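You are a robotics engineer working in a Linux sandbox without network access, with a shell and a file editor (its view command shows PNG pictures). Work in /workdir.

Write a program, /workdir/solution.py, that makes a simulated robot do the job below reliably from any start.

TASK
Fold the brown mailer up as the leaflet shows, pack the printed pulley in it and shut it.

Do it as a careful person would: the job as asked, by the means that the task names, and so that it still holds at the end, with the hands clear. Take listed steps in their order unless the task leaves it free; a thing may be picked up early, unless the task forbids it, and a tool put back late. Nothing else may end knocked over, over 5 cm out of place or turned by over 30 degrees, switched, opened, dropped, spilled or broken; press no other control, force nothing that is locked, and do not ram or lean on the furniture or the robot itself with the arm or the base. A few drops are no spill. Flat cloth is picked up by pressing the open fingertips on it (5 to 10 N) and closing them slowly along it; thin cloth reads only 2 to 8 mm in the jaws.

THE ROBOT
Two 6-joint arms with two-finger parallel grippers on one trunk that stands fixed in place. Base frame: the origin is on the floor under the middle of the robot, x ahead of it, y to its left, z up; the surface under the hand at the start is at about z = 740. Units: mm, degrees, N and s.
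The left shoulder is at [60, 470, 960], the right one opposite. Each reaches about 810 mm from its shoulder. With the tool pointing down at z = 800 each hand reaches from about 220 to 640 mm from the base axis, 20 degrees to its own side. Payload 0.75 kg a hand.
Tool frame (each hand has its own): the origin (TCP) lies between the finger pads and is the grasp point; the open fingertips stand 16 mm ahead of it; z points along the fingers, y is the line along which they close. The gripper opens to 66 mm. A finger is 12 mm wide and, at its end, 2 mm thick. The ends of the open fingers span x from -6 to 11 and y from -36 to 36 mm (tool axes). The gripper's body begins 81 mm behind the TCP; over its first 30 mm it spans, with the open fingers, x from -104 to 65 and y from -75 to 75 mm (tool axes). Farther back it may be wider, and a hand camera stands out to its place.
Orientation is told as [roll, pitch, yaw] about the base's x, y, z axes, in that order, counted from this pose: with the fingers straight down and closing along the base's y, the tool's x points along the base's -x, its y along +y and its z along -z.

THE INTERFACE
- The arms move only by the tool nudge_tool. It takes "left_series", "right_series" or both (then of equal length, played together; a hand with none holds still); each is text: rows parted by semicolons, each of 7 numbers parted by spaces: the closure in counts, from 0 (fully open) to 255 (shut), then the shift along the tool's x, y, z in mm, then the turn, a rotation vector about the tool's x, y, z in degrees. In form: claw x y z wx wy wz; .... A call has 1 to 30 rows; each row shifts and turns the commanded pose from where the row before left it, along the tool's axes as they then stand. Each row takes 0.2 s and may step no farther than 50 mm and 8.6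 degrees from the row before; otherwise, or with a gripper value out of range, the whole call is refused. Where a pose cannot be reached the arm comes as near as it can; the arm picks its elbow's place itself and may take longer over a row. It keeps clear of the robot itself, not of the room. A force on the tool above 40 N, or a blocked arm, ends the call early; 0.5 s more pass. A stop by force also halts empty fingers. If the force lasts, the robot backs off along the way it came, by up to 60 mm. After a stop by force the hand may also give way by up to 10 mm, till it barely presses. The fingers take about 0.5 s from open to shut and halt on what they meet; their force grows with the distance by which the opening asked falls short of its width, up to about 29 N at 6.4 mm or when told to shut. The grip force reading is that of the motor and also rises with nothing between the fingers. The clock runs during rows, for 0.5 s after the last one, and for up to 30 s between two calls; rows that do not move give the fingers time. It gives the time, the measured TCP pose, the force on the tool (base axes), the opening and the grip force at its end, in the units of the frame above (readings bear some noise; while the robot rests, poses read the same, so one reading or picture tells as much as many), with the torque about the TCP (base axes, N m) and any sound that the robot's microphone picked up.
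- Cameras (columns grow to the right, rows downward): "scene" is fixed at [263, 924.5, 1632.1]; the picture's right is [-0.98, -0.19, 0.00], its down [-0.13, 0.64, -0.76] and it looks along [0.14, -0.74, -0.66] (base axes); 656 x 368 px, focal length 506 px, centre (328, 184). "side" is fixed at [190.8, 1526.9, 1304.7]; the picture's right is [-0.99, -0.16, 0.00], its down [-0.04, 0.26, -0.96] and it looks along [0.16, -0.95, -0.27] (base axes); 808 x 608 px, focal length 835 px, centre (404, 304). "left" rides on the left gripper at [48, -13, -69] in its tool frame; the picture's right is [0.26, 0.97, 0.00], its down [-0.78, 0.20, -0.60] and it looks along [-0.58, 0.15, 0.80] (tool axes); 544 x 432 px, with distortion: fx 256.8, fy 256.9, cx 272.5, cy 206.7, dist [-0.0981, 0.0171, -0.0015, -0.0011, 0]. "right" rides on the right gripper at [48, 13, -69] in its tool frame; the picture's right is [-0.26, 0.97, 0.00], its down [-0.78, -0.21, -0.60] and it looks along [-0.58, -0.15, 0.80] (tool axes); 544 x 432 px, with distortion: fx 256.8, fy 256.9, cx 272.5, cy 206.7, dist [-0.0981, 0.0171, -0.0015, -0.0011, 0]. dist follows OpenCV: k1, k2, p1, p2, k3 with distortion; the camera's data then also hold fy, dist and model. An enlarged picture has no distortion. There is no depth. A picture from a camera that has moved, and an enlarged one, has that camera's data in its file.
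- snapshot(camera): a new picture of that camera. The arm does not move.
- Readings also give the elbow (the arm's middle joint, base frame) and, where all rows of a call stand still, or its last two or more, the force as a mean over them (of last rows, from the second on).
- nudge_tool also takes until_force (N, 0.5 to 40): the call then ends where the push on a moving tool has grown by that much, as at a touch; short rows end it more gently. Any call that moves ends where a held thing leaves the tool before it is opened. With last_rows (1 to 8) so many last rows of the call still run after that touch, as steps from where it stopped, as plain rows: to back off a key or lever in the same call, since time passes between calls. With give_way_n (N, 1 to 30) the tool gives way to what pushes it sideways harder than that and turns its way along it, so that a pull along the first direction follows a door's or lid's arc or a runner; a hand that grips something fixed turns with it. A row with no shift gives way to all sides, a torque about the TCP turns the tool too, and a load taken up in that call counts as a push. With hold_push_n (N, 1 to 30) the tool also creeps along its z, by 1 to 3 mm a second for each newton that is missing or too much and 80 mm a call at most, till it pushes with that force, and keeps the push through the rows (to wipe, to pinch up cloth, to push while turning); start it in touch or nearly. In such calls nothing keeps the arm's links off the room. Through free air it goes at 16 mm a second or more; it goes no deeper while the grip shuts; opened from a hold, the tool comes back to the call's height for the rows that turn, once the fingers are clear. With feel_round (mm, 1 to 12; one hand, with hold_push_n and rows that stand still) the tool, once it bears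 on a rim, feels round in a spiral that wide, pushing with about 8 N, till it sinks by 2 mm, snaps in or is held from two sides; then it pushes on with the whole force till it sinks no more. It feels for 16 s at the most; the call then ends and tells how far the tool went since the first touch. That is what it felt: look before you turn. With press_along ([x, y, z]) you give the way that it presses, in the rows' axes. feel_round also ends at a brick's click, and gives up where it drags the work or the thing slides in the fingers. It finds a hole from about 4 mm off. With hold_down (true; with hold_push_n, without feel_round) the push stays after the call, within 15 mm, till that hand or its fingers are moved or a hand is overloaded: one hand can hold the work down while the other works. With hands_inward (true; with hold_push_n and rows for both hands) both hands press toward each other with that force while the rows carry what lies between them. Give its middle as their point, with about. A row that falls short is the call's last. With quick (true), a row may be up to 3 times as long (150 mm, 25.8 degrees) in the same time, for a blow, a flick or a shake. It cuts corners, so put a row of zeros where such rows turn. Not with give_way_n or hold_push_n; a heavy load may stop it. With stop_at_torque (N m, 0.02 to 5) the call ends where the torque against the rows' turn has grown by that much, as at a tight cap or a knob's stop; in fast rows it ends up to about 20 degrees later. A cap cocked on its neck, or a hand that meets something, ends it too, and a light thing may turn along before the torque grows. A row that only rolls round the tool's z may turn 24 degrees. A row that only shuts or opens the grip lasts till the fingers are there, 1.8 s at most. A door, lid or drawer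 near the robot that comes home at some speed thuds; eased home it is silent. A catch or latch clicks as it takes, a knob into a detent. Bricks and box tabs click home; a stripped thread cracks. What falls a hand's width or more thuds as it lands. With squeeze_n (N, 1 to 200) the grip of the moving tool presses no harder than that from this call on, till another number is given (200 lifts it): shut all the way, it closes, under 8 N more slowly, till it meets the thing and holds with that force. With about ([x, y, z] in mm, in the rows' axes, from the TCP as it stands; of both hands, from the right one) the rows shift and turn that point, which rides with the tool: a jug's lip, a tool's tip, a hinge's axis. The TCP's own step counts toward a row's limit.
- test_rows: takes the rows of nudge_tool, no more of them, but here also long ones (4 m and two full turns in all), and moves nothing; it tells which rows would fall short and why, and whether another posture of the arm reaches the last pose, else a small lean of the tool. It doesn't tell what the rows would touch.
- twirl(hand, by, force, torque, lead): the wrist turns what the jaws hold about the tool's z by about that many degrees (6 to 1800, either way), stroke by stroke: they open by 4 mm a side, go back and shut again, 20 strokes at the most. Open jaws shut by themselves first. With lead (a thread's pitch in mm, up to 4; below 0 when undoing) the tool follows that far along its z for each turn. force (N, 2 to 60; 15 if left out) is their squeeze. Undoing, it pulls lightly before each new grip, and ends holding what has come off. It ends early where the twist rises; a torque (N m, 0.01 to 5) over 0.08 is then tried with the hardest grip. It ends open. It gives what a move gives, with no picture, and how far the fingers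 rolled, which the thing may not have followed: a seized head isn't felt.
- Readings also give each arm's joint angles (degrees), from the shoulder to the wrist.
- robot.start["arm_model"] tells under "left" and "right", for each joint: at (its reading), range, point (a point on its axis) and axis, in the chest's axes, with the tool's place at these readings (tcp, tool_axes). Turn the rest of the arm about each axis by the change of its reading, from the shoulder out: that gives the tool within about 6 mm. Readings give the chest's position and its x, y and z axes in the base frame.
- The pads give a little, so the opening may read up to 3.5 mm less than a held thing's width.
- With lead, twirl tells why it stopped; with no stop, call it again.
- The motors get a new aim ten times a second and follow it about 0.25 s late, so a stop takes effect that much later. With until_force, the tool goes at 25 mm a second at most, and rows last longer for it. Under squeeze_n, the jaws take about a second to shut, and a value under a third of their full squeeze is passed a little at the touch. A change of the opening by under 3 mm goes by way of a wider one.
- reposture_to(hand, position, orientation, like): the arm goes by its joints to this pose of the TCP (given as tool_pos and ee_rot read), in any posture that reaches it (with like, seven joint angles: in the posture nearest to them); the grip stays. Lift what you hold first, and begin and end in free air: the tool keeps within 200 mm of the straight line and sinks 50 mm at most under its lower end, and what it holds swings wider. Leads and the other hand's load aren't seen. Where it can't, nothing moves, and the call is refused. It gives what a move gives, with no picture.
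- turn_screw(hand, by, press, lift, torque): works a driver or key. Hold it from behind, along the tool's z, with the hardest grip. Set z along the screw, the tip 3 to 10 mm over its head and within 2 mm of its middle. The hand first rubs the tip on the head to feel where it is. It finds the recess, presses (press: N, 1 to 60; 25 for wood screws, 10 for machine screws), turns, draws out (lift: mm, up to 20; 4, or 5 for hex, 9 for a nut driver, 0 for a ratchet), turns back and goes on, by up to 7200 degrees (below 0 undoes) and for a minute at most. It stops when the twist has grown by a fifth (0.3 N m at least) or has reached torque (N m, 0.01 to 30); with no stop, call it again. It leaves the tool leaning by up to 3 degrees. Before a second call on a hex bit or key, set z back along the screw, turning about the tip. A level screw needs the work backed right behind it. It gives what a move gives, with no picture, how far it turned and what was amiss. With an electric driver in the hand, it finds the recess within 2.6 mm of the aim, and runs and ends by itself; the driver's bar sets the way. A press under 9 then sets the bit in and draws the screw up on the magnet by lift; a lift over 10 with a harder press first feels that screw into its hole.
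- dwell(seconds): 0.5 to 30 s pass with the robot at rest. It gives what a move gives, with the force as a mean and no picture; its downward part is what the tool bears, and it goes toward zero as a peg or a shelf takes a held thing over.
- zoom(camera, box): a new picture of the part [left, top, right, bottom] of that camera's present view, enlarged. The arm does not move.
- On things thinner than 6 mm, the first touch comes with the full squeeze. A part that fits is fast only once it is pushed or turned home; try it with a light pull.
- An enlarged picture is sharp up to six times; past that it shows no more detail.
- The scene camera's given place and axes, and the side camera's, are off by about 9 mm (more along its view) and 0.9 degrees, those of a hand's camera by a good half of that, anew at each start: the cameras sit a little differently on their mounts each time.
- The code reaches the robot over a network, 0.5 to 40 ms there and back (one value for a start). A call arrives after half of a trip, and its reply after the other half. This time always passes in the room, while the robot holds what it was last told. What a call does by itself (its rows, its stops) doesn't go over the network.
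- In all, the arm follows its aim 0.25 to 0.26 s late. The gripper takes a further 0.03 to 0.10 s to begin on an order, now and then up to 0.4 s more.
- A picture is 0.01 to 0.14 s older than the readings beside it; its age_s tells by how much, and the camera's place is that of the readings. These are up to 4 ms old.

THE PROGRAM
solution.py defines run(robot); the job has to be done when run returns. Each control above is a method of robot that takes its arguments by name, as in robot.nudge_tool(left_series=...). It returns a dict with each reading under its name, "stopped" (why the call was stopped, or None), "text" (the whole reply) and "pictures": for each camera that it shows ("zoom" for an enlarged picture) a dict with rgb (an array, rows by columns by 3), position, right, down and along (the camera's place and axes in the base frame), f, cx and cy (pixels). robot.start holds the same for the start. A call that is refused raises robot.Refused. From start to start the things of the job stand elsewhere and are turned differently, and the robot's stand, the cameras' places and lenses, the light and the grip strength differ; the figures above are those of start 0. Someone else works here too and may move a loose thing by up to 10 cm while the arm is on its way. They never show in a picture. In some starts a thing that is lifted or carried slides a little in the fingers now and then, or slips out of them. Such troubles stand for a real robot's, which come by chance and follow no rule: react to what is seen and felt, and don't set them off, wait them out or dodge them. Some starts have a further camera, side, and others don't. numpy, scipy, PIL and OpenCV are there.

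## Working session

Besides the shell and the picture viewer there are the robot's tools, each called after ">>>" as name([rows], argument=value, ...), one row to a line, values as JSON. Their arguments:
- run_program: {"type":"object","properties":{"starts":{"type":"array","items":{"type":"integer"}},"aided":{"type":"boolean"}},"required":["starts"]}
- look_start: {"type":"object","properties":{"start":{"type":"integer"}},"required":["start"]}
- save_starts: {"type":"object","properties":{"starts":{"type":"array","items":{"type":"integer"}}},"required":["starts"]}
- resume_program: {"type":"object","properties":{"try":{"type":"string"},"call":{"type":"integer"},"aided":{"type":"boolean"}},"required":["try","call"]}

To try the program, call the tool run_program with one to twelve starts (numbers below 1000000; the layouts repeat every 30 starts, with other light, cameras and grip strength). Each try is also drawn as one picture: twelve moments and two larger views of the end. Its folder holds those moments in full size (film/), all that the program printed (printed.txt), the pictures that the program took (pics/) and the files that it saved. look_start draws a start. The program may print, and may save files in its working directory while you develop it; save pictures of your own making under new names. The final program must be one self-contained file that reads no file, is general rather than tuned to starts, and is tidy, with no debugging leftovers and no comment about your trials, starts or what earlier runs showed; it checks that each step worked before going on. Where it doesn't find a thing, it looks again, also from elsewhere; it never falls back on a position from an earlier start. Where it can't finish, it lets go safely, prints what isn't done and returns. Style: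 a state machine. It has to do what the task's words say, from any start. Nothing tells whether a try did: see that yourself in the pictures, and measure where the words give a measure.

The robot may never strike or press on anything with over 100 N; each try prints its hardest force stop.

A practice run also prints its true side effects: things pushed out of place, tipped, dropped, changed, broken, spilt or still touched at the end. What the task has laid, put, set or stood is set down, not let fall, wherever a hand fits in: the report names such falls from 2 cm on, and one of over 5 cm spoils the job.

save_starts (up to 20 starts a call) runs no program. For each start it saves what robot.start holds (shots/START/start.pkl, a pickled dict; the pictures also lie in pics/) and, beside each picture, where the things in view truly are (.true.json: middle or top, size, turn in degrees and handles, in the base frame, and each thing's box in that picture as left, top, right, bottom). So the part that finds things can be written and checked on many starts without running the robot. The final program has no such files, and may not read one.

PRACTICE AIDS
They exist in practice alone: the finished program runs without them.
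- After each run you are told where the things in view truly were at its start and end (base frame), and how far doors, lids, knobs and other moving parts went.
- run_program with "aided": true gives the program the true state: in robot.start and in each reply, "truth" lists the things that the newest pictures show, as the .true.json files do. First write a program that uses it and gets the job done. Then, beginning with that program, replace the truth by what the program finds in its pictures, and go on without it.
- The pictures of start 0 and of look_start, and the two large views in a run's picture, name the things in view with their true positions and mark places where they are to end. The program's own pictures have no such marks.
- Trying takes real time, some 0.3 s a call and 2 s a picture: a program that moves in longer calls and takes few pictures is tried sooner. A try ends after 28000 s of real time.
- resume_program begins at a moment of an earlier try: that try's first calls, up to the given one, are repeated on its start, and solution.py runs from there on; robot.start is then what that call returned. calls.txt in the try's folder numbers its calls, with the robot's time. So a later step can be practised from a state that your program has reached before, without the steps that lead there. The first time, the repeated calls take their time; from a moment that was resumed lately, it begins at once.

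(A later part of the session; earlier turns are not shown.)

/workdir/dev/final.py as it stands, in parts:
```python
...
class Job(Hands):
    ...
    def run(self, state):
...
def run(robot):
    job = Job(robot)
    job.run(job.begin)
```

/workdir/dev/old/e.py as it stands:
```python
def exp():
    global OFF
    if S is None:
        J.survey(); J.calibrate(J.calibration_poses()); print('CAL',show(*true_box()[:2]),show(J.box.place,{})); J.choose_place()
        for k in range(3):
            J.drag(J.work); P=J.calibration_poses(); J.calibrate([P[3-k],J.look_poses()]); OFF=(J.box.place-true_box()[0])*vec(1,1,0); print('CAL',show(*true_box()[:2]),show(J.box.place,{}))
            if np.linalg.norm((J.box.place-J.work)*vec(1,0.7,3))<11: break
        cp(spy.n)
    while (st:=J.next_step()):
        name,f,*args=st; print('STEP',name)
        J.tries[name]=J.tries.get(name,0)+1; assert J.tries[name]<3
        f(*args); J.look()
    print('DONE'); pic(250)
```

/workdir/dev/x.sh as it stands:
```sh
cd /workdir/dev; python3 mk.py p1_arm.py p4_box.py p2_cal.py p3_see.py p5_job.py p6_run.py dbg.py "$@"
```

>>> run_program(starts=[185,187,188,196,197,199])

```text
start 185: the program ran to its end; ended at 905 s after 449 calls; force stops 0; side effects: none; picture: runs/081_start185/film.png
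truly, at the start (base frame, mm): brown mailer middle [295.0, 33.0, 741.0], turned -87.0 degrees; printed pulley middle [517.0, 298.0, 756.0], turned -118.0 degrees; brown mailer inside top [299.0, 33.0, 743.0], turned -87.0 degrees; order tray middle [517.0, 298.0, 745.0], turned -118.0 degrees; brown mailer right back ear middle [381.0, -70.0, 741.0], turned to 0.0 degrees (shut 90.0, open 0.0); brown mailer right outer wall middle [302.0, -82.0, 741.0], turned to -0.0 degrees (shut 90.0, open 0.0); brown mailer right wall top middle [304.0, -111.0, 741.0], turned to 0.0 degrees (shut 90.0, open 0.0); brown mailer right inner wall middle [306.0, -141.0, 741.0], turned to 0.0 degrees (shut 90.0, open 0.0); brown mailer back wall middle [376.0, 38.0, 741.0], turned to -0.0 degrees (shut 90.0, open 0.0); brown mailer right lid wing middle [461.0, -53.0, 741.0], turned to 0.0 degrees (shut 90.0, open 0.0); brown mailer right front ear middle [223.0, -80.0, 741.0], turned to -0.0 degrees (shut 90.0, open 0.0); brown mailer lid middle [454.0, 43.0, 741.0], turned to -0.0 degrees (shut 90.0, open 0.0); brown mailer front wall middle [215.0, 28.0, 741.0], turned to 0.0 degrees (shut 90.0, open 0.0); brown mailer left lid wing middle [450.0, 139.0, 741.0], turned to 0.0 degrees (shut 90.0, open 0.0); brown mailer left inner wall middle [285.0, 207.0, 741.0], turned to 0.0 degrees (shut 90.0, open 0.0); brown mailer left back ear middle [368.0, 146.0, 741.0], turned to 0.0 degrees (shut 90.0, open 0.0)
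truly, at the end (base frame, mm): brown mailer middle [378.0, -22.0, 741.0], turned -95.0 degrees; printed pulley middle [385.0, -22.0, 755.0], turned 153.0 degrees; brown mailer inside top [382.0, -22.0, 743.0], turned -95.0 degrees; brown mailer left wall top middle [386.0, 63.0, 795.0], turned to 88.5 degrees (shut 90.0, open 0.0); brown mailer right wall top middle [370.0, -107.0, 794.0], turned to 92.6 degrees (shut 90.0, open 0.0); brown mailer left front ear middle [355.0, 66.0, 767.0], turned to 89.5 degrees (shut 90.0, open 0.0); brown mailer left lid wing middle [385.0, 54.0, 773.0], turned to 93.0 degrees (shut 90.0, open 0.0); brown mailer right front ear middle [339.0, -104.0, 767.0], turned to 89.5 degrees (shut 90.0, open 0.0); brown mailer left outer wall middle [386.0, 66.0, 768.0], turned to 89.5 degrees (shut 90.0, open 0.0); brown mailer left inner wall middle [385.0, 59.0, 769.0], turned to 90.7 degrees (shut 90.0, open 0.0); brown mailer right outer wall middle [370.0, -110.0, 768.0], turned to 89.5 degrees (shut 90.0, open 0.0); brown mailer right lid wing middle [371.0, -98.0, 773.0], turned to 91.7 degrees (shut 90.0, open 0.0); brown mailer right inner wall middle [370.0, -103.0, 768.0], turned to 86.6 degrees (shut 90.0, open 0.0); brown mailer left back ear middle [415.0, 60.0, 766.0], turned to 89.5 degrees (shut 90.0, open 0.0); brown mailer right back ear middle [400.0, -109.0, 766.0], turned to 89.5 degrees (shut 90.0, open 0.0); brown mailer lid middle [378.0, -22.0, 792.0], turned to 90.9 degrees (shut 90.0, open 0.0)
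truly, parts that move: brown mailer right back ear turns from 90 (shut) to 0 (open) degrees: 0 at the start, -26.5 to 140.7 on the way, 89.5 at the end; brown mailer right outer wall turns from 90 (shut) to 0 (open) degrees: -0 at the start, -0.1 to 90.5 on the way, 89.5 at the end; brown mailer right wall top turns from 90 (shut) to 0 (open) degrees: 0 at the start, -1 to 98.1 on the way, 92.6 at the end; brown mailer right inner wall turns from 90 (shut) to 0 (open) degrees: 0 at the start, 0 to 108.8 on the way, 86.6 at the end; brown mailer back wall turns from 90 (shut) to 0 (open) degrees: -0 at the start, -0 to 91.5 on the way, 91.4 at the end; brown mailer right lid wing turns from 90 (shut) to 0 (open) degrees: 0 at the start, -9 to 154.1 on the way, 91.7 at the end; brown mailer right front ear turns from 90 (shut) to 0 (open) degrees: -0 at the start, -13.4 to 149.4 on the way, 89.5 at the end; brown mailer lid turns from 90 (shut) to 0 (open) degrees: -0 at the start, -1.8 to 91.1 on the way, 90.9 at the end
The mailer is folded and shut, with the pulley in it.

start 187: the program ran to its end; ended at 1337 s after 655 calls; force stops 0; side effects: none; picture: runs/081_start187/film.png
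truly, at the start (base frame, mm): brown mailer middle [300.0, -136.0, 741.0], turned -117.0 degrees; printed pulley middle [533.0, 20.0, 756.0], turned 121.0 degrees; brown mailer inside top [304.0, -137.0, 743.0], turned -117.0 degrees; mailer leaflet middle [561.0, -530.0, 873.0], turned -123.0 degrees; brown mailer right lid wing middle [400.0, -294.0, 741.0], turned to 0.0 degrees (shut 90.0, open 0.0); brown mailer tuck flap middle [510.0, -241.0, 741.0], turned to -0.0 degrees (shut 90.0, open 0.0); brown mailer right back ear middle [322.0, -268.0, 741.0], turned to 0.0 degrees (shut 90.0, open 0.0); brown mailer lid middle [443.0, -207.0, 741.0], turned to -0.0 degrees (shut 90.0, open 0.0); brown mailer back wall middle [372.0, -172.0, 741.0], turned to -0.0 degrees (shut 90.0, open 0.0); brown mailer right wall top middle [235.0, -265.0, 741.0], turned to 0.0 degrees (shut 90.0, open 0.0); brown mailer right inner wall middle [222.0, -291.0, 741.0], turned to 0.0 degrees (shut 90.0, open 0.0); brown mailer right outer wall middle [249.0, -238.0, 741.0], turned to -0.0 degrees (shut 90.0, open 0.0); brown mailer left lid wing middle [487.0, -122.0, 741.0], turned to 0.0 degrees (shut 90.0, open 0.0); brown mailer left back ear middle [420.0, -74.0, 741.0], turned to 0.0 degrees (shut 90.0, open 0.0); brown mailer right front ear middle [181.0, -197.0, 741.0], turned to -0.0 degrees (shut 90.0, open 0.0)
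truly, at the end (base frame, mm): brown mailer middle [361.0, -25.0, 742.0], turned -94.0 degrees; printed pulley middle [367.0, -27.0, 755.0], turned -170.0 degrees; brown mailer inside top [365.0, -26.0, 743.0], turned -94.0 degrees; brown mailer left wall top middle [367.0, 60.0, 795.0], turned to 87.3 degrees (shut 90.0, open 0.0); brown mailer right wall top middle [354.0, -110.0, 794.0], turned to 95.1 degrees (shut 90.0, open 0.0); brown mailer left front ear middle [336.0, 62.0, 767.0], turned to 89.5 degrees (shut 90.0, open 0.0); brown mailer left outer wall middle [367.0, 63.0, 768.0], turned to 89.5 degrees (shut 90.0, open 0.0); brown mailer left lid wing middle [367.0, 50.0, 773.0], turned to 93.0 degrees (shut 90.0, open 0.0); brown mailer right front ear middle [324.0, -108.0, 767.0], turned to 89.5 degrees (shut 90.0, open 0.0); brown mailer left inner wall middle [367.0, 56.0, 769.0], turned to 91.9 degrees (shut 90.0, open 0.0); brown mailer right lid wing middle [355.0, -102.0, 773.0], turned to 91.1 degrees (shut 90.0, open 0.0); brown mailer right outer wall middle [354.0, -114.0, 768.0], turned to 89.5 degrees (shut 90.0, open 0.0); brown mailer right inner wall middle [355.0, -107.0, 768.0], turned to 85.2 degrees (shut 90.0, open 0.0); brown mailer left back ear middle [397.0, 57.0, 766.0], turned to 89.5 degrees (shut 90.0, open 0.0); brown mailer right back ear middle [384.0, -113.0, 766.0], turned to 89.5 degrees (shut 90.0, open 0.0); brown mailer lid middle [361.0, -25.0, 792.0], turned to 91.0 degrees (shut 90.0, open 0.0)
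truly, parts that move: brown mailer right lid wing turns from 90 (shut) to 0 (open) degrees: 0 at the start, -9.9 to 152.9 on the way, 91.1 at the end; brown mailer tuck flap turns from 90 (shut) to 0 (open) degrees: -0 at the start, -15.3 to 128.2 on the way, 88.5 at the end; brown mailer right back ear turns from 90 (shut) to 0 (open) degrees: 0 at the start, -27.8 to 144.7 on the way, 89.5 at the end; brown mailer lid turns from 90 (shut) to 0 (open) degrees: -0 at the start, -0.1 to 91.2 on the way, 91 at the end; brown mailer back wall turns from 90 (shut) to 0 (open) degrees: -0 at the start, -0 to 91.5 on the way, 91.4 at the end; brown mailer right wall top turns from 90 (shut) to 0 (open) degrees: 0 at the start, -1.2 to 98.2 on the way, 95.1 at the end; brown mailer right inner wall turns from 90 (shut) to 0 (open) degrees: 0 at the start, -0.1 to 99.8 on the way, 85.2 at the end; brown mailer right outer wall turns from 90 (shut) to 0 (open) degrees: -0 at the start, -3.2 to 90.5 on the way, 89.5 at the end
Trouble: the right front ear is not in the grip
Trouble: the right front ear is not in the grip
Trouble: the right back ear is not in the grip
Trouble: the right back ear is not in the grip
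Trouble: the right back ear did not come up
The mailer is folded and shut, with the pulley in it.

start 188: the program ran to its end; ended at 940 s after 468 calls; force stops 0; side effects: none; picture: runs/081_start188/film.png
truly, at the start (base frame, mm): brown mailer middle [370.0, -92.0, 741.0], turned -140.0 degrees; printed pulley middle [593.0, 118.0, 756.0], turned -162.0 degrees; brown mailer inside top [373.0, -95.0, 743.0], turned -140.0 degrees; brown mailer left front ear middle [403.0, 38.0, 741.0], turned to -0.0 degrees (shut 90.0, open 0.0); brown mailer front wall middle [319.0, -30.0, 741.0], turned to 0.0 degrees (shut 90.0, open 0.0); brown mailer right outer wall middle [281.0, -165.0, 741.0], turned to -0.0 degrees (shut 90.0, open 0.0); brown mailer left outer wall middle [459.0, -19.0, 741.0], turned to -0.0 degrees (shut 90.0, open 0.0); brown mailer left wall top middle [482.0, 0.0, 741.0], turned to 0.0 degrees (shut 90.0, open 0.0); brown mailer right wall top middle [258.0, -184.0, 741.0], turned to 0.0 degrees (shut 90.0, open 0.0); brown mailer right back ear middle [337.0, -222.0, 741.0], turned to 0.0 degrees (shut 90.0, open 0.0); brown mailer left inner wall middle [504.0, 19.0, 741.0], turned to 0.0 degrees (shut 90.0, open 0.0); brown mailer right front ear middle [236.0, -100.0, 741.0], turned to -0.0 degrees (shut 90.0, open 0.0); brown mailer back wall middle [421.0, -154.0, 741.0], turned to -0.0 degrees (shut 90.0, open 0.0); brown mailer right inner wall middle [236.0, -203.0, 741.0], turned to 0.0 degrees (shut 90.0, open 0.0); brown mailer right lid wing middle [398.0, -277.0, 741.0], turned to 0.0 degrees (shut 90.0, open 0.0); brown mailer lid middle [472.0, -215.0, 741.0], turned to -0.0 degrees (shut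 90.0, open 0.0)
truly, at the end (base frame, mm): brown mailer middle [367.0, -34.0, 742.0], turned -98.0 degrees; printed pulley middle [375.0, -38.0, 755.0], turned -103.0 degrees; brown mailer inside top [371.0, -35.0, 743.0], turned -98.0 degrees; brown mailer left wall top middle [379.0, 50.0, 795.0], turned to 89.5 degrees (shut 90.0, open 0.0); brown mailer right wall top middle [356.0, -119.0, 794.0], turned to 95.0 degrees (shut 90.0, open 0.0); brown mailer left front ear middle [349.0, 54.0, 767.0], turned to 89.5 degrees (shut 90.0, open 0.0); brown mailer left lid wing middle [378.0, 41.0, 773.0], turned to 92.1 degrees (shut 90.0, open 0.0); brown mailer left outer wall middle [380.0, 53.0, 768.0], turned to 89.5 degrees (shut 90.0, open 0.0); brown mailer left inner wall middle [379.0, 46.0, 769.0], turned to 89.8 degrees (shut 90.0, open 0.0); brown mailer right lid wing middle [357.0, -110.0, 773.0], turned to 91.6 degrees (shut 90.0, open 0.0); brown mailer right outer wall middle [355.0, -122.0, 768.0], turned to 89.5 degrees (shut 90.0, open 0.0); brown mailer right inner wall middle [356.0, -115.0, 768.0], turned to 85.3 degrees (shut 90.0, open 0.0); brown mailer left back ear middle [409.0, 46.0, 766.0], turned to 89.5 degrees (shut 90.0, open 0.0); brown mailer right back ear middle [385.0, -123.0, 766.0], turned to 89.5 degrees (shut 90.0, open 0.0); brown mailer lid middle [368.0, -34.0, 792.0], turned to 91.0 degrees (shut 90.0, open 0.0); brown mailer front wall middle [313.0, -27.0, 768.0], turned to 88.9 degrees (shut 90.0, open 0.0)
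truly, parts that move: brown mailer left front ear turns from 90 (shut) to 0 (open) degrees: -0 at the start, -22.3 to 144.7 on the way, 89.5 at the end; brown mailer front wall turns from 90 (shut) to 0 (open) degrees: 0 at the start, 0 to 143.8 on the way, 88.9 at the end; brown mailer right outer wall turns from 90 (shut) to 0 (open) degrees: -0 at the start, -0.2 to 90.5 on the way, 89.5 at the end; brown mailer left outer wall turns from 90 (shut) to 0 (open) degrees: -0 at the start, -2.2 to 90.5 on the way, 89.5 at the end; brown mailer left wall top turns from 90 (shut) to 0 (open) degrees: 0 at the start, -1 to 96.9 on the way, 89.5 at the end; brown mailer right wall top turns from 90 (shut) to 0 (open) degrees: 0 at the start, -1.1 to 98 on the way, 95 at the end; brown mailer right back ear turns from 90 (shut) to 0 (open) degrees: 0 at the start, -26.4 to 143.7 on the way, 89.5 at the end; brown mailer left inner wall turns from 90 (shut) to 0 (open) degrees: 0 at the start, 0 to 103.1 on the way, 89.8 at the end
The mailer is folded and shut, with the pulley in it.

start 196: the program ran to its end; ended at 939 s after 459 calls; force stops 0; side effects: none; picture: runs/081_start196/film.png
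truly, at the start (base frame, mm): brown mailer middle [355.0, 66.0, 741.0], turned -82.0 degrees; printed pulley middle [345.0, 341.0, 756.0], turned 176.0 degrees; brown mailer inside top [359.0, 67.0, 743.0], turned -82.0 degrees; brown mailer front wall middle [276.0, 55.0, 741.0], turned to 0.0 degrees (shut 90.0, open 0.0); brown mailer right front ear middle [293.0, -53.0, 741.0], turned to -0.0 degrees (shut 90.0, open 0.0); brown mailer right outer wall middle [372.0, -47.0, 741.0], turned to -0.0 degrees (shut 90.0, open 0.0); brown mailer right wall top middle [377.0, -77.0, 741.0], turned to 0.0 degrees (shut 90.0, open 0.0); brown mailer right inner wall middle [381.0, -106.0, 741.0], turned to 0.0 degrees (shut 90.0, open 0.0); brown mailer left front ear middle [261.0, 162.0, 741.0], turned to -0.0 degrees (shut 90.0, open 0.0); brown mailer back wall middle [435.0, 78.0, 741.0], turned to -0.0 degrees (shut 90.0, open 0.0); brown mailer right back ear middle [450.0, -29.0, 741.0], turned to 0.0 degrees (shut 90.0, open 0.0); brown mailer left outer wall middle [338.0, 180.0, 741.0], turned to -0.0 degrees (shut 90.0, open 0.0); order tray middle [345.0, 341.0, 745.0], turned 176.0 degrees; brown mailer left inner wall middle [330.0, 239.0, 741.0], turned to 0.0 degrees (shut 90.0, open 0.0); brown mailer left wall top middle [334.0, 210.0, 741.0], turned to 0.0 degrees (shut 90.0, open 0.0); brown mailer left back ear middle [418.0, 185.0, 741.0], turned to 0.0 degrees (shut 90.0, open 0.0)
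truly, at the end (base frame, mm): brown mailer middle [390.0, -12.0, 741.0], turned -96.0 degrees; printed pulley middle [397.0, -14.0, 755.0], turned 86.0 degrees; brown mailer inside top [394.0, -12.0, 743.0], turned -96.0 degrees; brown mailer left wall top middle [399.0, 73.0, 795.0], turned to 87.7 degrees (shut 90.0, open 0.0); brown mailer right wall top middle [380.0, -97.0, 795.0], turned to 87.2 degrees (shut 90.0, open 0.0); brown mailer left front ear middle [368.0, 76.0, 767.0], turned to 89.4 degrees (shut 90.0, open 0.0); brown mailer right front ear middle [349.0, -93.0, 767.0], turned to 89.4 degrees (shut 90.0, open 0.0); brown mailer left lid wing middle [398.0, 63.0, 773.0], turned to 92.9 degrees (shut 90.0, open 0.0); brown mailer left outer wall middle [400.0, 76.0, 768.0], turned to 89.5 degrees (shut 90.0, open 0.0); brown mailer left inner wall middle [399.0, 69.0, 769.0], turned to 91.5 degrees (shut 90.0, open 0.0); brown mailer right outer wall middle [380.0, -100.0, 768.0], turned to 89.5 degrees (shut 90.0, open 0.0); brown mailer right lid wing middle [381.0, -88.0, 773.0], turned to 91.8 degrees (shut 90.0, open 0.0); brown mailer right inner wall middle [380.0, -93.0, 769.0], turned to 92.0 degrees (shut 90.0, open 0.0); brown mailer left back ear middle [429.0, 69.0, 766.0], turned to 89.5 degrees (shut 90.0, open 0.0); brown mailer lid middle [390.0, -12.0, 792.0], turned to 91.0 degrees (shut 90.0, open 0.0); brown mailer right back ear middle [410.0, -100.0, 766.0], turned to 89.5 degrees (shut 90.0, open 0.0)
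truly, parts that move: brown mailer front wall turns from 90 (shut) to 0 (open) degrees: 0 at the start, 0 to 138 on the way, 88.1 at the end; brown mailer right front ear turns from 90 (shut) to 0 (open) degrees: -0 at the start, -6.9 to 146.5 on the way, 89.4 at the end; brown mailer right outer wall turns from 90 (shut) to 0 (open) degrees: -0 at the start, -0.1 to 90.6 on the way, 89.5 at the end; brown mailer right wall top turns from 90 (shut) to 0 (open) degrees: 0 at the start, -1 to 98 on the way, 87.2 at the end; brown mailer right inner wall turns from 90 (shut) to 0 (open) degrees: 0 at the start, 0 to 109.5 on the way, 92 at the end; brown mailer left front ear turns from 90 (shut) to 0 (open) degrees: -0 at the start, -8.1 to 145.4 on the way, 89.4 at the end; brown mailer back wall turns from 90 (shut) to 0 (open) degrees: -0 at the start, -0 to 91.5 on the way, 91.4 at the end; brown mailer right back ear turns from 90 (shut) to 0 (open) degrees: 0 at the start, -28.1 to 142.2 on the way, 89.5 at the end
The mailer is folded and shut, with the pulley in it.

start 197: the program ran to its end; ended at 970 s after 469 calls; force stops 0; side effects: none; picture: runs/081_start197/film.png
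truly, at the start (base frame, mm): brown mailer middle [356.0, -59.0, 741.0], turned -103.0 degrees; printed pulley middle [495.0, 294.0, 756.0], turned 131.0 degrees; brown mailer inside top [360.0, -60.0, 743.0], turned -103.0 degrees; brown mailer front wall middle [278.0, -41.0, 741.0], turned to 0.0 degrees (shut 90.0, open 0.0); brown mailer right outer wall middle [330.0, -171.0, 741.0], turned to -0.0 degrees (shut 90.0, open 0.0); brown mailer back wall middle [434.0, -78.0, 741.0], turned to -0.0 degrees (shut 90.0, open 0.0); brown mailer right front ear middle [254.0, -147.0, 741.0], turned to -0.0 degrees (shut 90.0, open 0.0); brown mailer right wall top middle [323.0, -201.0, 741.0], turned to 0.0 degrees (shut 90.0, open 0.0); brown mailer right back ear middle [408.0, -183.0, 741.0], turned to 0.0 degrees (shut 90.0, open 0.0); brown mailer right inner wall middle [316.0, -229.0, 741.0], turned to 0.0 degrees (shut 90.0, open 0.0); brown mailer left outer wall middle [382.0, 53.0, 741.0], turned to -0.0 degrees (shut 90.0, open 0.0); brown mailer left front ear middle [304.0, 64.0, 741.0], turned to -0.0 degrees (shut 90.0, open 0.0); brown mailer left back ear middle [458.0, 28.0, 741.0], turned to 0.0 degrees (shut 90.0, open 0.0); brown mailer lid middle [511.0, -96.0, 741.0], turned to -0.0 degrees (shut 90.0, open 0.0); brown mailer left wall top middle [389.0, 82.0, 741.0], turned to 0.0 degrees (shut 90.0, open 0.0); brown mailer right lid wing middle [490.0, -190.0, 741.0], turned to 0.0 degrees (shut 90.0, open 0.0)
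truly, at the end (base frame, mm): brown mailer middle [370.0, -24.0, 741.0], turned -94.0 degrees; printed pulley middle [377.0, -26.0, 755.0], turned 42.0 degrees; brown mailer inside top [374.0, -25.0, 743.0], turned -94.0 degrees; brown mailer left wall top middle [376.0, 61.0, 795.0], turned to 87.6 degrees (shut 90.0, open 0.0); brown mailer right wall top middle [365.0, -109.0, 794.0], turned to 92.8 degrees (shut 90.0, open 0.0); brown mailer left front ear middle [345.0, 63.0, 767.0], turned to 89.5 degrees (shut 90.0, open 0.0); brown mailer right front ear middle [334.0, -107.0, 767.0], turned to 89.5 degrees (shut 90.0, open 0.0); brown mailer left lid wing middle [375.0, 51.0, 773.0], turned to 93.3 degrees (shut 90.0, open 0.0); brown mailer left outer wall middle [376.0, 64.0, 768.0], turned to 89.5 degrees (shut 90.0, open 0.0); brown mailer left inner wall middle [376.0, 57.0, 769.0], turned to 91.7 degrees (shut 90.0, open 0.0); brown mailer right outer wall middle [365.0, -113.0, 768.0], turned to 89.5 degrees (shut 90.0, open 0.0); brown mailer right lid wing middle [365.0, -100.0, 773.0], turned to 92.0 degrees (shut 90.0, open 0.0); brown mailer right inner wall middle [365.0, -105.0, 768.0], turned to 86.4 degrees (shut 90.0, open 0.0); brown mailer left back ear middle [406.0, 59.0, 766.0], turned to 89.5 degrees (shut 90.0, open 0.0); brown mailer right back ear middle [395.0, -111.0, 766.0], turned to 89.5 degrees (shut 90.0, open 0.0); brown mailer lid middle [371.0, -24.0, 792.0], turned to 91.0 degrees (shut 90.0, open 0.0)
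truly, parts that move: brown mailer front wall turns from 90 (shut) to 0 (open) degrees: 0 at the start, 0 to 141.7 on the way, 89 at the end; brown mailer right outer wall turns from 90 (shut) to 0 (open) degrees: -0 at the start, -0.1 to 90.5 on the way, 89.5 at the end; brown mailer back wall turns from 90 (shut) to 0 (open) degrees: -0 at the start, -0 to 91.5 on the way, 91.4 at the end; brown mailer right front ear turns from 90 (shut) to 0 (open) degrees: -0 at the start, -14.6 to 150.2 on the way, 89.5 at the end; brown mailer right wall top turns from 90 (shut) to 0 (open) degrees: 0 at the start, -0.9 to 98.7 on the way, 92.8 at the end; brown mailer right back ear turns from 90 (shut) to 0 (open) degrees: 0 at the start, -28.6 to 142.2 on the way, 89.5 at the end; brown mailer right inner wall turns from 90 (shut) to 0 (open) degrees: 0 at the start, 0 to 109.5 on the way, 86.4 at the end; brown mailer left outer wall turns from 90 (shut) to 0 (open) degrees: -0 at the start, -1.3 to 90.5 on the way, 89.5 at the end
The mailer is folded and shut, with the pulley in it.

start 199: the program ran to its end; ended at 953 s after 486 calls; force stops 0; side effects: none; picture: runs/081_start199/film.png
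truly, at the start (base frame, mm): brown mailer middle [362.0, -54.0, 741.0], turned -87.0 degrees; printed pulley middle [619.0, 280.0, 756.0], turned -22.0 degrees; brown mailer inside top [366.0, -54.0, 743.0], turned -87.0 degrees; brown mailer front wall middle [282.0, -58.0, 741.0], turned to 0.0 degrees (shut 90.0, open 0.0); brown mailer right outer wall middle [368.0, -169.0, 741.0], turned to -0.0 degrees (shut 90.0, open 0.0); brown mailer right front ear middle [288.0, -166.0, 741.0], turned to -0.0 degrees (shut 90.0, open 0.0); brown mailer back wall middle [443.0, -50.0, 741.0], turned to -0.0 degrees (shut 90.0, open 0.0); brown mailer right wall top middle [369.0, -199.0, 741.0], turned to 0.0 degrees (shut 90.0, open 0.0); brown mailer right back ear middle [446.0, -159.0, 741.0], turned to 0.0 degrees (shut 90.0, open 0.0); brown mailer right inner wall middle [370.0, -228.0, 741.0], turned to 0.0 degrees (shut 90.0, open 0.0); brown mailer left outer wall middle [357.0, 61.0, 741.0], turned to -0.0 degrees (shut 90.0, open 0.0); brown mailer left front ear middle [278.0, 51.0, 741.0], turned to -0.0 degrees (shut 90.0, open 0.0); brown mailer left inner wall middle [354.0, 120.0, 741.0], turned to 0.0 degrees (shut 90.0, open 0.0); brown mailer left back ear middle [436.0, 58.0, 741.0], turned to 0.0 degrees (shut 90.0, open 0.0); brown mailer left wall top middle [355.0, 91.0, 741.0], turned to 0.0 degrees (shut 90.0, open 0.0); brown mailer lid middle [521.0, -46.0, 741.0], turned to -0.0 degrees (shut 90.0, open 0.0)
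truly, at the end (base frame, mm): brown mailer middle [374.0, -9.0, 741.0], turned -96.0 degrees; printed pulley middle [377.0, -10.0, 755.0], turned 39.0 degrees; brown mailer inside top [378.0, -9.0, 743.0], turned -96.0 degrees; brown mailer left wall top middle [383.0, 76.0, 795.0], turned to 87.4 degrees (shut 90.0, open 0.0); brown mailer right wall top middle [364.0, -93.0, 794.0], turned to 92.9 degrees (shut 90.0, open 0.0); brown mailer left front ear middle [353.0, 79.0, 767.0], turned to 89.5 degrees (shut 90.0, open 0.0); brown mailer left lid wing middle [382.0, 67.0, 773.0], turned to 92.9 degrees (shut 90.0, open 0.0); brown mailer left outer wall middle [384.0, 79.0, 768.0], turned to 89.5 degrees (shut 90.0, open 0.0); brown mailer right front ear middle [334.0, -90.0, 767.0], turned to 89.5 degrees (shut 90.0, open 0.0); brown mailer left inner wall middle [383.0, 72.0, 769.0], turned to 91.8 degrees (shut 90.0, open 0.0); brown mailer right outer wall middle [364.0, -97.0, 768.0], turned to 89.5 degrees (shut 90.0, open 0.0); brown mailer right lid wing middle [365.0, -85.0, 773.0], turned to 91.5 degrees (shut 90.0, open 0.0); brown mailer right inner wall middle [365.0, -90.0, 768.0], turned to 86.3 degrees (shut 90.0, open 0.0); brown mailer left back ear middle [413.0, 73.0, 766.0], turned to 89.5 degrees (shut 90.0, open 0.0); brown mailer right back ear middle [394.0, -97.0, 766.0], turned to 89.5 degrees (shut 90.0, open 0.0); brown mailer lid middle [374.0, -9.0, 792.0], turned to 91.0 degrees (shut 90.0, open 0.0)
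truly, parts that move: brown mailer front wall turns from 90 (shut) to 0 (open) degrees: 0 at the start, 0 to 142.1 on the way, 89 at the end; brown mailer right outer wall turns from 90 (shut) to 0 (open) degrees: -0 at the start, -0.1 to 90.5 on the way, 89.5 at the end; brown mailer right front ear turns from 90 (shut) to 0 (open) degrees: -0 at the start, -16.2 to 148.8 on the way, 89.5 at the end; brown mailer back wall turns from 90 (shut) to 0 (open) degrees: -0 at the start, -0 to 91.5 on the way, 91.4 at the end; brown mailer right wall top turns from 90 (shut) to 0 (open) degrees: 0 at the start, -1 to 97.8 on the way, 92.9 at the end; brown mailer right back ear turns from 90 (shut) to 0 (open) degrees: 0 at the start, -27.8 to 144.4 on the way, 89.5 at the end; brown mailer right inner wall turns from 90 (shut) to 0 (open) degrees: 0 at the start, 0 to 110.1 on the way, 86.3 at the end; brown mailer left outer wall turns from 90 (shut) to 0 (open) degrees: -0 at the start, -0.9 to 90.5 on the way, 89.5 at the end
The mailer is folded and shut, with the pulley in it.
```

```bash
cd /workdir; for d in runs/081_*; do echo "$d: $(cat $d/printed.txt | tr '\n' '|' | cut -c1-300)"; done
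```

```text
runs/081_start185: The mailer is folded and shut, with the pulley in it.|
runs/081_start187: Trouble: the right front ear is not in the grip|Trouble: the right front ear is not in the grip|Trouble: the right back ear is not in the grip|Trouble: the right back ear is not in the grip|Trouble: the right back ear did not come up|The mailer is folded and shut, with the pulley in it.|
runs/081_start188: The mailer is folded and shut, with the pulley in it.|
runs/081_start196: The mailer is folded and shut, with the pulley in it.|
runs/081_start197: The mailer is folded and shut, with the pulley in it.|
runs/081_start199: The mailer is folded and shut, with the pulley in it.|
```

```bash
cd /workdir/dev; cp ../solution.py old/v62/final.py; cat e.py; cat > e12.py <<'EOF'
def exp():
    old=J.choose
    def choose():
        return None if J.box.angles['back']>70 else old()
    J.choose=choose
    J.run(J.begin)
EOF
sh x.sh e12.py
```

```text
def exp():
    J.run(J.begin if S is None else J.choose)
TRIES_PER_STEP=4; TROUBLES_IN_ALL=6
```

>>> run_program(starts=[187], aided=true)

```text
start 187: the program ran to its end; ended at 857 s after 390 calls; force stops 0; side effects: none; picture: runs/082_start187/film.png
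truly, at the start (base frame, mm): brown mailer middle [300.0, -136.0, 741.0], turned -117.0 degrees; printed pulley middle [533.0, 20.0, 756.0], turned 121.0 degrees; brown mailer inside top [304.0, -137.0, 743.0], turned -117.0 degrees; mailer leaflet middle [561.0, -530.0, 873.0], turned -123.0 degrees; brown mailer right lid wing middle [400.0, -294.0, 741.0], turned to 0.0 degrees (shut 90.0, open 0.0); brown mailer tuck flap middle [510.0, -241.0, 741.0], turned to -0.0 degrees (shut 90.0, open 0.0); brown mailer right back ear middle [322.0, -268.0, 741.0], turned to 0.0 degrees (shut 90.0, open 0.0); brown mailer lid middle [443.0, -207.0, 741.0], turned to -0.0 degrees (shut 90.0, open 0.0); brown mailer back wall middle [372.0, -172.0, 741.0], turned to -0.0 degrees (shut 90.0, open 0.0); brown mailer right wall top middle [235.0, -265.0, 741.0], turned to 0.0 degrees (shut 90.0, open 0.0); brown mailer right inner wall middle [222.0, -291.0, 741.0], turned to 0.0 degrees (shut 90.0, open 0.0); brown mailer right outer wall middle [249.0, -238.0, 741.0], turned to -0.0 degrees (shut 90.0, open 0.0); brown mailer left lid wing middle [487.0, -122.0, 741.0], turned to 0.0 degrees (shut 90.0, open 0.0); brown mailer left back ear middle [420.0, -74.0, 741.0], turned to 0.0 degrees (shut 90.0, open 0.0); brown mailer right front ear middle [181.0, -197.0, 741.0], turned to -0.0 degrees (shut 90.0, open 0.0)
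truly, at the end (base frame, mm): brown mailer middle [358.0, -150.0, 742.0], turned -85.0 degrees; printed pulley middle [530.0, 60.0, 756.0], turned 112.0 degrees; brown mailer inside top [362.0, -150.0, 743.0], turned -85.0 degrees; brown mailer left lid wing middle [408.0, -50.0, 848.0], turned to -0.6 degrees (shut 90.0, open 0.0); brown mailer tuck flap middle [416.0, -146.0, 922.0], turned to 0.0 degrees (shut 90.0, open 0.0); brown mailer right lid wing middle [424.0, -242.0, 848.0], turned to 0.4 degrees (shut 90.0, open 0.0); brown mailer lid middle [416.0, -146.0, 847.0], turned to 4.3 degrees (shut 90.0, open 0.0); brown mailer left front ear middle [288.0, -48.0, 766.0], turned to -11.8 degrees (shut 90.0, open 0.0); brown mailer right front ear middle [309.0, -263.0, 766.0], turned to -3.2 degrees (shut 90.0, open 0.0); brown mailer left back ear middle [409.0, -38.0, 767.0], turned to -10.4 degrees (shut 90.0, open 0.0); brown mailer left wall top middle [346.0, -6.0, 742.0], turned to 0.1 degrees (shut 90.0, open 0.0); brown mailer left outer wall middle [348.0, -36.0, 742.0], turned to -0.3 degrees (shut 90.0, open 0.0); brown mailer left inner wall middle [344.0, 23.0, 742.0], turned to 0.4 degrees (shut 90.0, open 0.0); brown mailer right inner wall middle [373.0, -324.0, 743.0], turned to 0.0 degrees (shut 90.0, open 0.0); brown mailer right wall top middle [370.0, -295.0, 742.0], turned to 1.1 degrees (shut 90.0, open 0.0); brown mailer front wall middle [301.0, -155.0, 768.0], turned to 83.7 degrees (shut 90.0, open 0.0)
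truly, parts that move: brown mailer right lid wing turns from 90 (shut) to 0 (open) degrees: 0 at the start, -9.6 to 7.5 on the way, 0.4 at the end; brown mailer tuck flap turns from 90 (shut) to 0 (open) degrees: -0 at the start, -0 to -0 on the way, 0 at the end; brown mailer right back ear turns from 90 (shut) to 0 (open) degrees: 0 at the start, -24.2 to 55.1 on the way, -3.2 at the end; brown mailer lid turns from 90 (shut) to 0 (open) degrees: -0 at the start, -3.1 to 20.4 on the way, 4.3 at the end; brown mailer back wall turns from 90 (shut) to 0 (open) degrees: -0 at the start, -0 to 85.9 on the way, 85.9 at the end; brown mailer right wall top turns from 90 (shut) to 0 (open) degrees: 0 at the start, -5.4 to 7.5 on the way, 1.1 at the end; brown mailer right inner wall turns from 90 (shut) to 0 (open) degrees: 0 at the start, -1.3 to 0.1 on the way, 0 at the end; brown mailer right outer wall turns from 90 (shut) to 0 (open) degrees: -0 at the start, -9 to 41.7 on the way, 0.5 at the end
```

```bash
cd /workdir; grep -vE "^   f\[|anchored|drag|^cal|^mount" runs/082_start187/out.txt | cut -c1-130 | head -90
```

```text
match left 105 110
match right 163 171
match left 137 142
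match right 93 97
match left 146 149
match right 55 55
match left 133 144
match right 60 62
match left 75 79
match right 92 99
match left 45 47
match right 93 102
match left 132 143
match right 59 64
work [array([352, -175, -1.0]), array([364, -25, -5])] [534 22 744]
STEP move the mailer within reach
LOOK #40 0.99 (344 -164 -5)  | err [1.0 0.8 1.0] 
STEP move the mailer within reach
LOOK #51 1.00 (352 -174 -1)  | err [1.0 1.4 0.5] 
STEP look the mailer over
match left 163 173
match right 61 62
match left 208 215
match right 210 218
LOOK #60 1.00 (351 -175 -1)  | err [0.0 0.0 0.6] 
STEP raise the front wall
   table 0.7011504349497955 #66 R [-76 -109 13] lag [-0.4 -1.1 -1.7] box 350,-174,-2 t0 
   edge [-4 1.8 0.5] #67 R [-80 -103 13] lag [4 -0.8 0.2] 
   16 #70 R [-89 -92 27] lag [9 -10 -2.5] box 348,-174,-4 t0 
   released #71 R [-76 -116 36] lag [0.5 -1.0 -1.5] 
   table 0.29346228179542777 #75 R [-76 -111 13] lag [-0.1 0.5 -1.3] 
   edge [-2.7 4 0.6] #76 R [-79 -101 13] lag [2.7 -2.6 -0.3] 
   14 #79 R [-89 -91 26] lag [11 -9 -2.1] box 347,-174,-6 t0 
   released #80 R [-77 -118 33] lag [0.6 0.4 0.2] 
   table 0.17523981355009255 #83 R [-77 -111 13] lag [1.2 1.2 -1.2] 
   edge [-0.3 -2.9 0.6] #84 R [-76 -108 13] lag [0.3 4 -0.4] box 347,-175,-6 t0 
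   10 #85 R [-83 -99 22] lag [6 -9 -3] box 346,-175,-6 t0 
   released #86 R [-77 -120 30] lag [1.1 1.4 -0.5] 
   table 0.6558193024810635 #93 R [-74 -110 13] lag [-1.8 0.4 -1.7] 
   edge [-4 5 1.8] #94 R [-80 -100 15] lag [4 -4 -1.2] 
   11 #95 R [-90 -90 24] lag [10 -9 -4] 
   released #96 R [-76 -120 33] lag [0.3 1.5 -2.3] 
   table 0.3523991553605583 #101 R [-75 -111 13] lag [-0.9 1.4 -1.4] box 346,-174,-6 t0 
   edge [0.7 -1.0 0.5] #102 R [-75 -106 13] lag [-0.7 2.0 -0.1] 
   42 #110 R [-81 -87 47] lag [6 -7 -1.6] box 346,-175,-7 t0 
   released #111 R [-75 -107 54] lag [-1.3 0.8 0.9] 
   grip 0 #114 R [-78 -97 25] lag [1.6 -2.8 -3] 
Trouble: the right front ear is not in the grip
LOOK #124 0.99 (348 -168 -7) F=1 rfe=-10 | err [0.0 0.0 0.8] 
STEP move the mailer within reach
LOOK #135 0.99 (351 -171 -2) rfe=1 | err [0.0 0.0 0.7] 
STEP raise the front wall
   table -0.11463883738827008 #140 R [-77 -111 13] lag [0.8 0.7 -0.9] box 351,-170,-3 t0 
   edge [-4 2.2 0.2] #141 R [-80 -103 13] lag [4 -1.2 -0.3] 
   17 #144 R [-88 -92 28] lag [7 -9 -3] box 350,-171,-5 t0 
   released #145 R [-76 -116 36] lag [0.6 -0.4 0.1] box 349,-171,-5 t0 
   table 0.31998971321695535 #148 R [-75 -109 13] lag [-0.7 -0.9 -1.3] 
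   edge [-5 4 0.1] #149 R [-81 -101 13] lag [5 -2.6 0.2] 
   17 #152 R [-89 -89 28] lag [9 -11 -4] box 348,-171,-6 t0 
   released #153 R [-77 -116 37] lag [0.8 -0.9 -0.8] 
   table 0.22558481041801315 #156 R [-75 -110 13] lag [-1.0 -0.3 -1.2] 
   edge [-4 4 -0.2] #157 R [-80 -101 13] lag [4 -3 0.5] 
   23 #161 R [-86 -87 33] lag [6 -11 -2.3] box 347,-172,-8 t0 
   released #162 R [-78 -115 42] lag [2.3 -0.1 -0.5] 
   table 0.14656332360607394 #166 R [-76 -110 13] lag [-0.4 -0.0 -1.1] 
   edge [1.0 -1.8 -0.1] #167 R [-75 -107 13] lag [-1.0 2.8 0.3] 
   45 #177 R [-79 -92 49] lag [4 1.1 1.2] box 346,-172,-9 t0 ro=42 rt=-5
   released #178 R [-76 -103 58] lag [0.6 -0.9 -1.0] ro=14 rt=-1
   grip 0 #181 R [-76 -99 26] lag [0.7 -0.8 -4] ro=12
Trouble: the right front ear is not in the grip
LOOK #191 0.90 (347 -164 -9) F=-0 rfe=-4 | err [0.0 0.0 0.5] 
STEP move the mailer within reach
LOOK #202 0.90 (354 -173 -2)  | err [0.0 0.0 0.8] 
STEP raise the front wall
   table 0.32288297877187233 #207 R [-76 -110 13] lag [-0.1 -0.2 -1.3] 
   edge [-3 1.5 0.6] #208 R [-79 -104 13] lag [3 -0.5 -0.3] box 353,-173,-4 t0 
   17 #211 R [-87 -92 28] lag [8 -10 -2.7] box 352,-174,-5 t0 
   released #212 R [-76 -118 36] lag [-0.1 1.2 -0.8] 
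   table 0.5711018750597532 #217 R [-77 -110 13] lag [0.5 0.3 -1.6] box 352,-173,-5 t0 
   edge [-4 2.9 0.0] #218 R [-80 -102 13] lag [4 -1.9 0.6] 
   41 #225 R [-87 -86 46] lag [7 -4 -0.1] box 350,-173,-8 t0 rfe=42
   released #226 R [-77 -106 55] lag [1.3 -0.3 -0.8] rfe=16
   grip 2.9 #229 R [-74 -97 31] lag [-2.1 -2.3 -9] box 354,-169,-9 t0 rfe=50 ro=15
   raised #230 R [-47 -96 31] lag [-2.0 -2.9 -0.0] F=47 rfe=59
   flat #234 R [-51 -121 56] lag [-1.3 -1.3 -2.5] F=16 rfe=29 ro=12
LOOK #237 0.90 (356 -170 -8) F=15 rfe=29 | err [-0.4 -0.4 0.2] 
STEP fold the front wall
   front #253 L [4 7 4] lag [24 13 1.0] R [-33 -45 77] lag [0.4 -0.4 -1.5] box 380,-173,2 t0 F=56 rfe=22 ro=6
LOOK #257 0.93 (382 -173 3) F=56 | err [0.7 0.2 1.1] 
LOOK #260 0.92 (382 -173 3) F=55 | err [1.2 -0.2 1.1] 
```

```bash
cd /workdir; grep -vE "^   f\[|anchored|drag|^cal|^mount|^match| table " runs/082_start187/out.txt | cut -c1-110 | sed -n '66,135p' | grep -vE "released #[0-9]* R \[[^]]*\] lag \[[^]]*\] $"; for s in 150 153; do echo == $s; grep -E -B1 "^   released|^   edge" runs/080_start$s/out.txt | grep -vE "^--|released #[0-9]* . \[[^]]*\] lag \[[^]]*\] $" | cut -c1-110; done
```

```text
STEP move the mailer within reach
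LOOK #292 0.95 (358 -164 -2)  | err [0.1 0.0 1.0] 
STEP fold the front wall
   front #305 L [28 23 3] lag [-0.3 -2.9 1.6] R [-32 -45 77] lag [-0.8 -0.4 -2.0] box 360,-165,1 t0 F=87 lfe=-
LOOK #309 0.98 (362 -167 2) F=84 lfe=-10 rfe=6 | err [0.1 -0.5 0.6] 
STEP fold the back wall
   edge [-7 16 -0.8] #317 R [69 -89 12] lag [7 -15 -0.2] box 356,-154,4 t0 ro=2
   0 #317 R [69 -89 12] lag [7 -15 -0.2] 
   grip 0 #321 R [79 -98 25] lag [-2.7 -1.3 -3] 
Trouble: the right back ear is not in the grip
LOOK #331 0.98 (358 -152 4) B=-1 lid=1 rbe=-2 | err [0.0 0.5 0.2] 
STEP fold the back wall
   edge [-4 0.9 -0.7] #338 R [72 -104 12] lag [4 0.1 0.5] box 356,-152,4 t0 
   14 #341 R [53 -72 24] lag [19 -30 -0.2] 
   released #342 R [77 -117 34] lag [-0.7 -0.5 -0.7] box 356,-151,4 t0 
   edge [1.6 1.6 -0.6] #350 R [78 -103 12] lag [-1.6 -0.6 0.2] 
   44 #356 R [79 -89 47] lag [-0.7 -3 -4] rbe=44
   released #357 R [80 -106 57] lag [-3 1.5 -1.3] rbe=18
   grip 1.9 #360 R [77 -99 24] lag [-0.3 0.1 -2.3] rbe=55
   raised #361 R [55 -100 34] lag [-0.4 0.6 -2.7] B=43 lid=-3
   flat #365 R [56 -123 52] lag [2.1 1.0 0.9] box 355,-151,4 t0 B=10 rbe=10
   grip 1.7 #372 R [140 -97 104] lag [-0.6 2.2 -1.7] box 356,-152,4 t0 B=44 lid=7 rw=8
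   85 #373 R [60 -98 136] lag [-2.6 3 -2.7] box 355,-152,4 t0 B=79 lid=10 rw=6
   held #376 R [148 -97 96] lag [-0.1 2.0 -2.2] box 356,-151,4 t0 B=42 lid=3
   140 #377 R [-41 -97 99] lag [0.7 2.5 -5] box 357,-151,4 t0 lbe=0 rbe=0 ro=-0 rw=-9 B=134
   back #384 L [1.7 152 8] lag [-1.7 3 -2.5] R [52 -149 136] lag [0.5 -0.4 -2.6] box 359,-151,5 t0 B=86 lbe=-1
LOOK #388 0.92 (359 -151 5) B=87 lid=3 lbe=-11 rbe=-2 | err [0.1 -0.9 0.5] 
== 150
   table 2.620606470492362 #69 L [-77 109 15] lag [1.0 0.6 -4] box 364,-31,-4 t0 
   edge [-6 -2.9 3] #70 L [-82 102 16] lag [6 1.9 -0.4] 
   52 #78 L [-84 83 56] lag [1.7 6 -5] box 363,-31,-3 t0 lfe=53
   released #79 L [-76 99 61] lag [-0.2 0.4 -0.2] lfe=23
   table 2.7585345640035257 #119 L [78 110 16] lag [-1.8 0.2 -4] 
   edge [-5 -2.9 2.8] #120 L [71 102 16] lag [5 1.9 -0.1] box 370,-28,-8 t0 
   19 #124 L [57 77 32] lag [15 22 -1.0] box 369,-28,-8 t0 
   table 2.3872210632749784 #132 L [76 111 15] lag [-0.3 -0.6 -3] box 370,-28,-8 t0 
   edge [-4 -4 3] #133 L [72 101 16] lag [4 2.5 -0.6] 
   24 #138 L [42 58 37] lag [30 39 -0.1] 
   table 1.742810673576173 #146 L [76 110 15] lag [-0.5 0.2 -2.7] 
   edge [-0.7 -4 3] #147 L [75 101 16] lag [0.7 3 -1.4] 
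   58 #155 L [76 77 59] lag [-1.1 9 -7] box 370,-28,-9 t0 lbe=60
   released #156 L [77 96 60] lag [-0.5 -1.2 4] lbe=27
== 153
   table -0.575071679145708 #55 L [-76 109 12] lag [-0.1 1.1 -0.4] box 375,-31,-4 t0 
   edge [-2.1 -0.9 -1.2] #56 L [-78 104 12] lag [2.1 -0.1 0.6] 
   21 #59 L [-93 84 30] lag [15 17 -1.9] box 375,-30,-4 t0 
   table -1.1279550517538155 #64 L [-76 109 12] lag [0.2 1.0 0.1] 
   edge [-1.0 -1.7 -0.9] #65 L [-77 103 12] lag [1.0 0.7 -0.2] 
   42 #73 L [-79 89 46] lag [1.5 2.2 -1.3] box 375,-31,-3 t0 lfe=43
   released #74 L [-76 105 56] lag [0.1 0.7 -0.3] lfe=17
   table -1.7196596698505573 #111 L [76 111 11] lag [0.4 -1.0 0.7] 
   edge [-1.1 -1.7 -1.4] #112 L [75 103 11] lag [1.1 0.7 -0.3] box 380,-31,-5 t0 
   28 #119 L [45 61 35] lag [30 36 0.6] box 380,-31,-6 t0 lbe=6
   table -0.9607690990865194 #125 L [75 109 12] lag [1.2 0.8 -0.0] 
   edge [-5 -6 -1.3] #126 L [71 99 12] lag [5 5 0.3] box 380,-32,-6 t0 
   18 #129 L [61 78 27] lag [11 20 -5] lbe=60
   released #130 L [75 117 33] lag [0.9 -0.2 3] lbe=31
   table -0.7921681004203265 #136 L [75 109 12] lag [0.6 1.2 -0.2] 
   edge [-18 -25 0.2] #137 L [58 80 13] lag [18 24 -1.0] box 378,-32,-5 t0 lbe=38
   0 #137 L [58 80 13] lag [18 24 -1.0] 
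   released #138 L [74 117 17] lag [1.6 1.5 4] lbe=31
```

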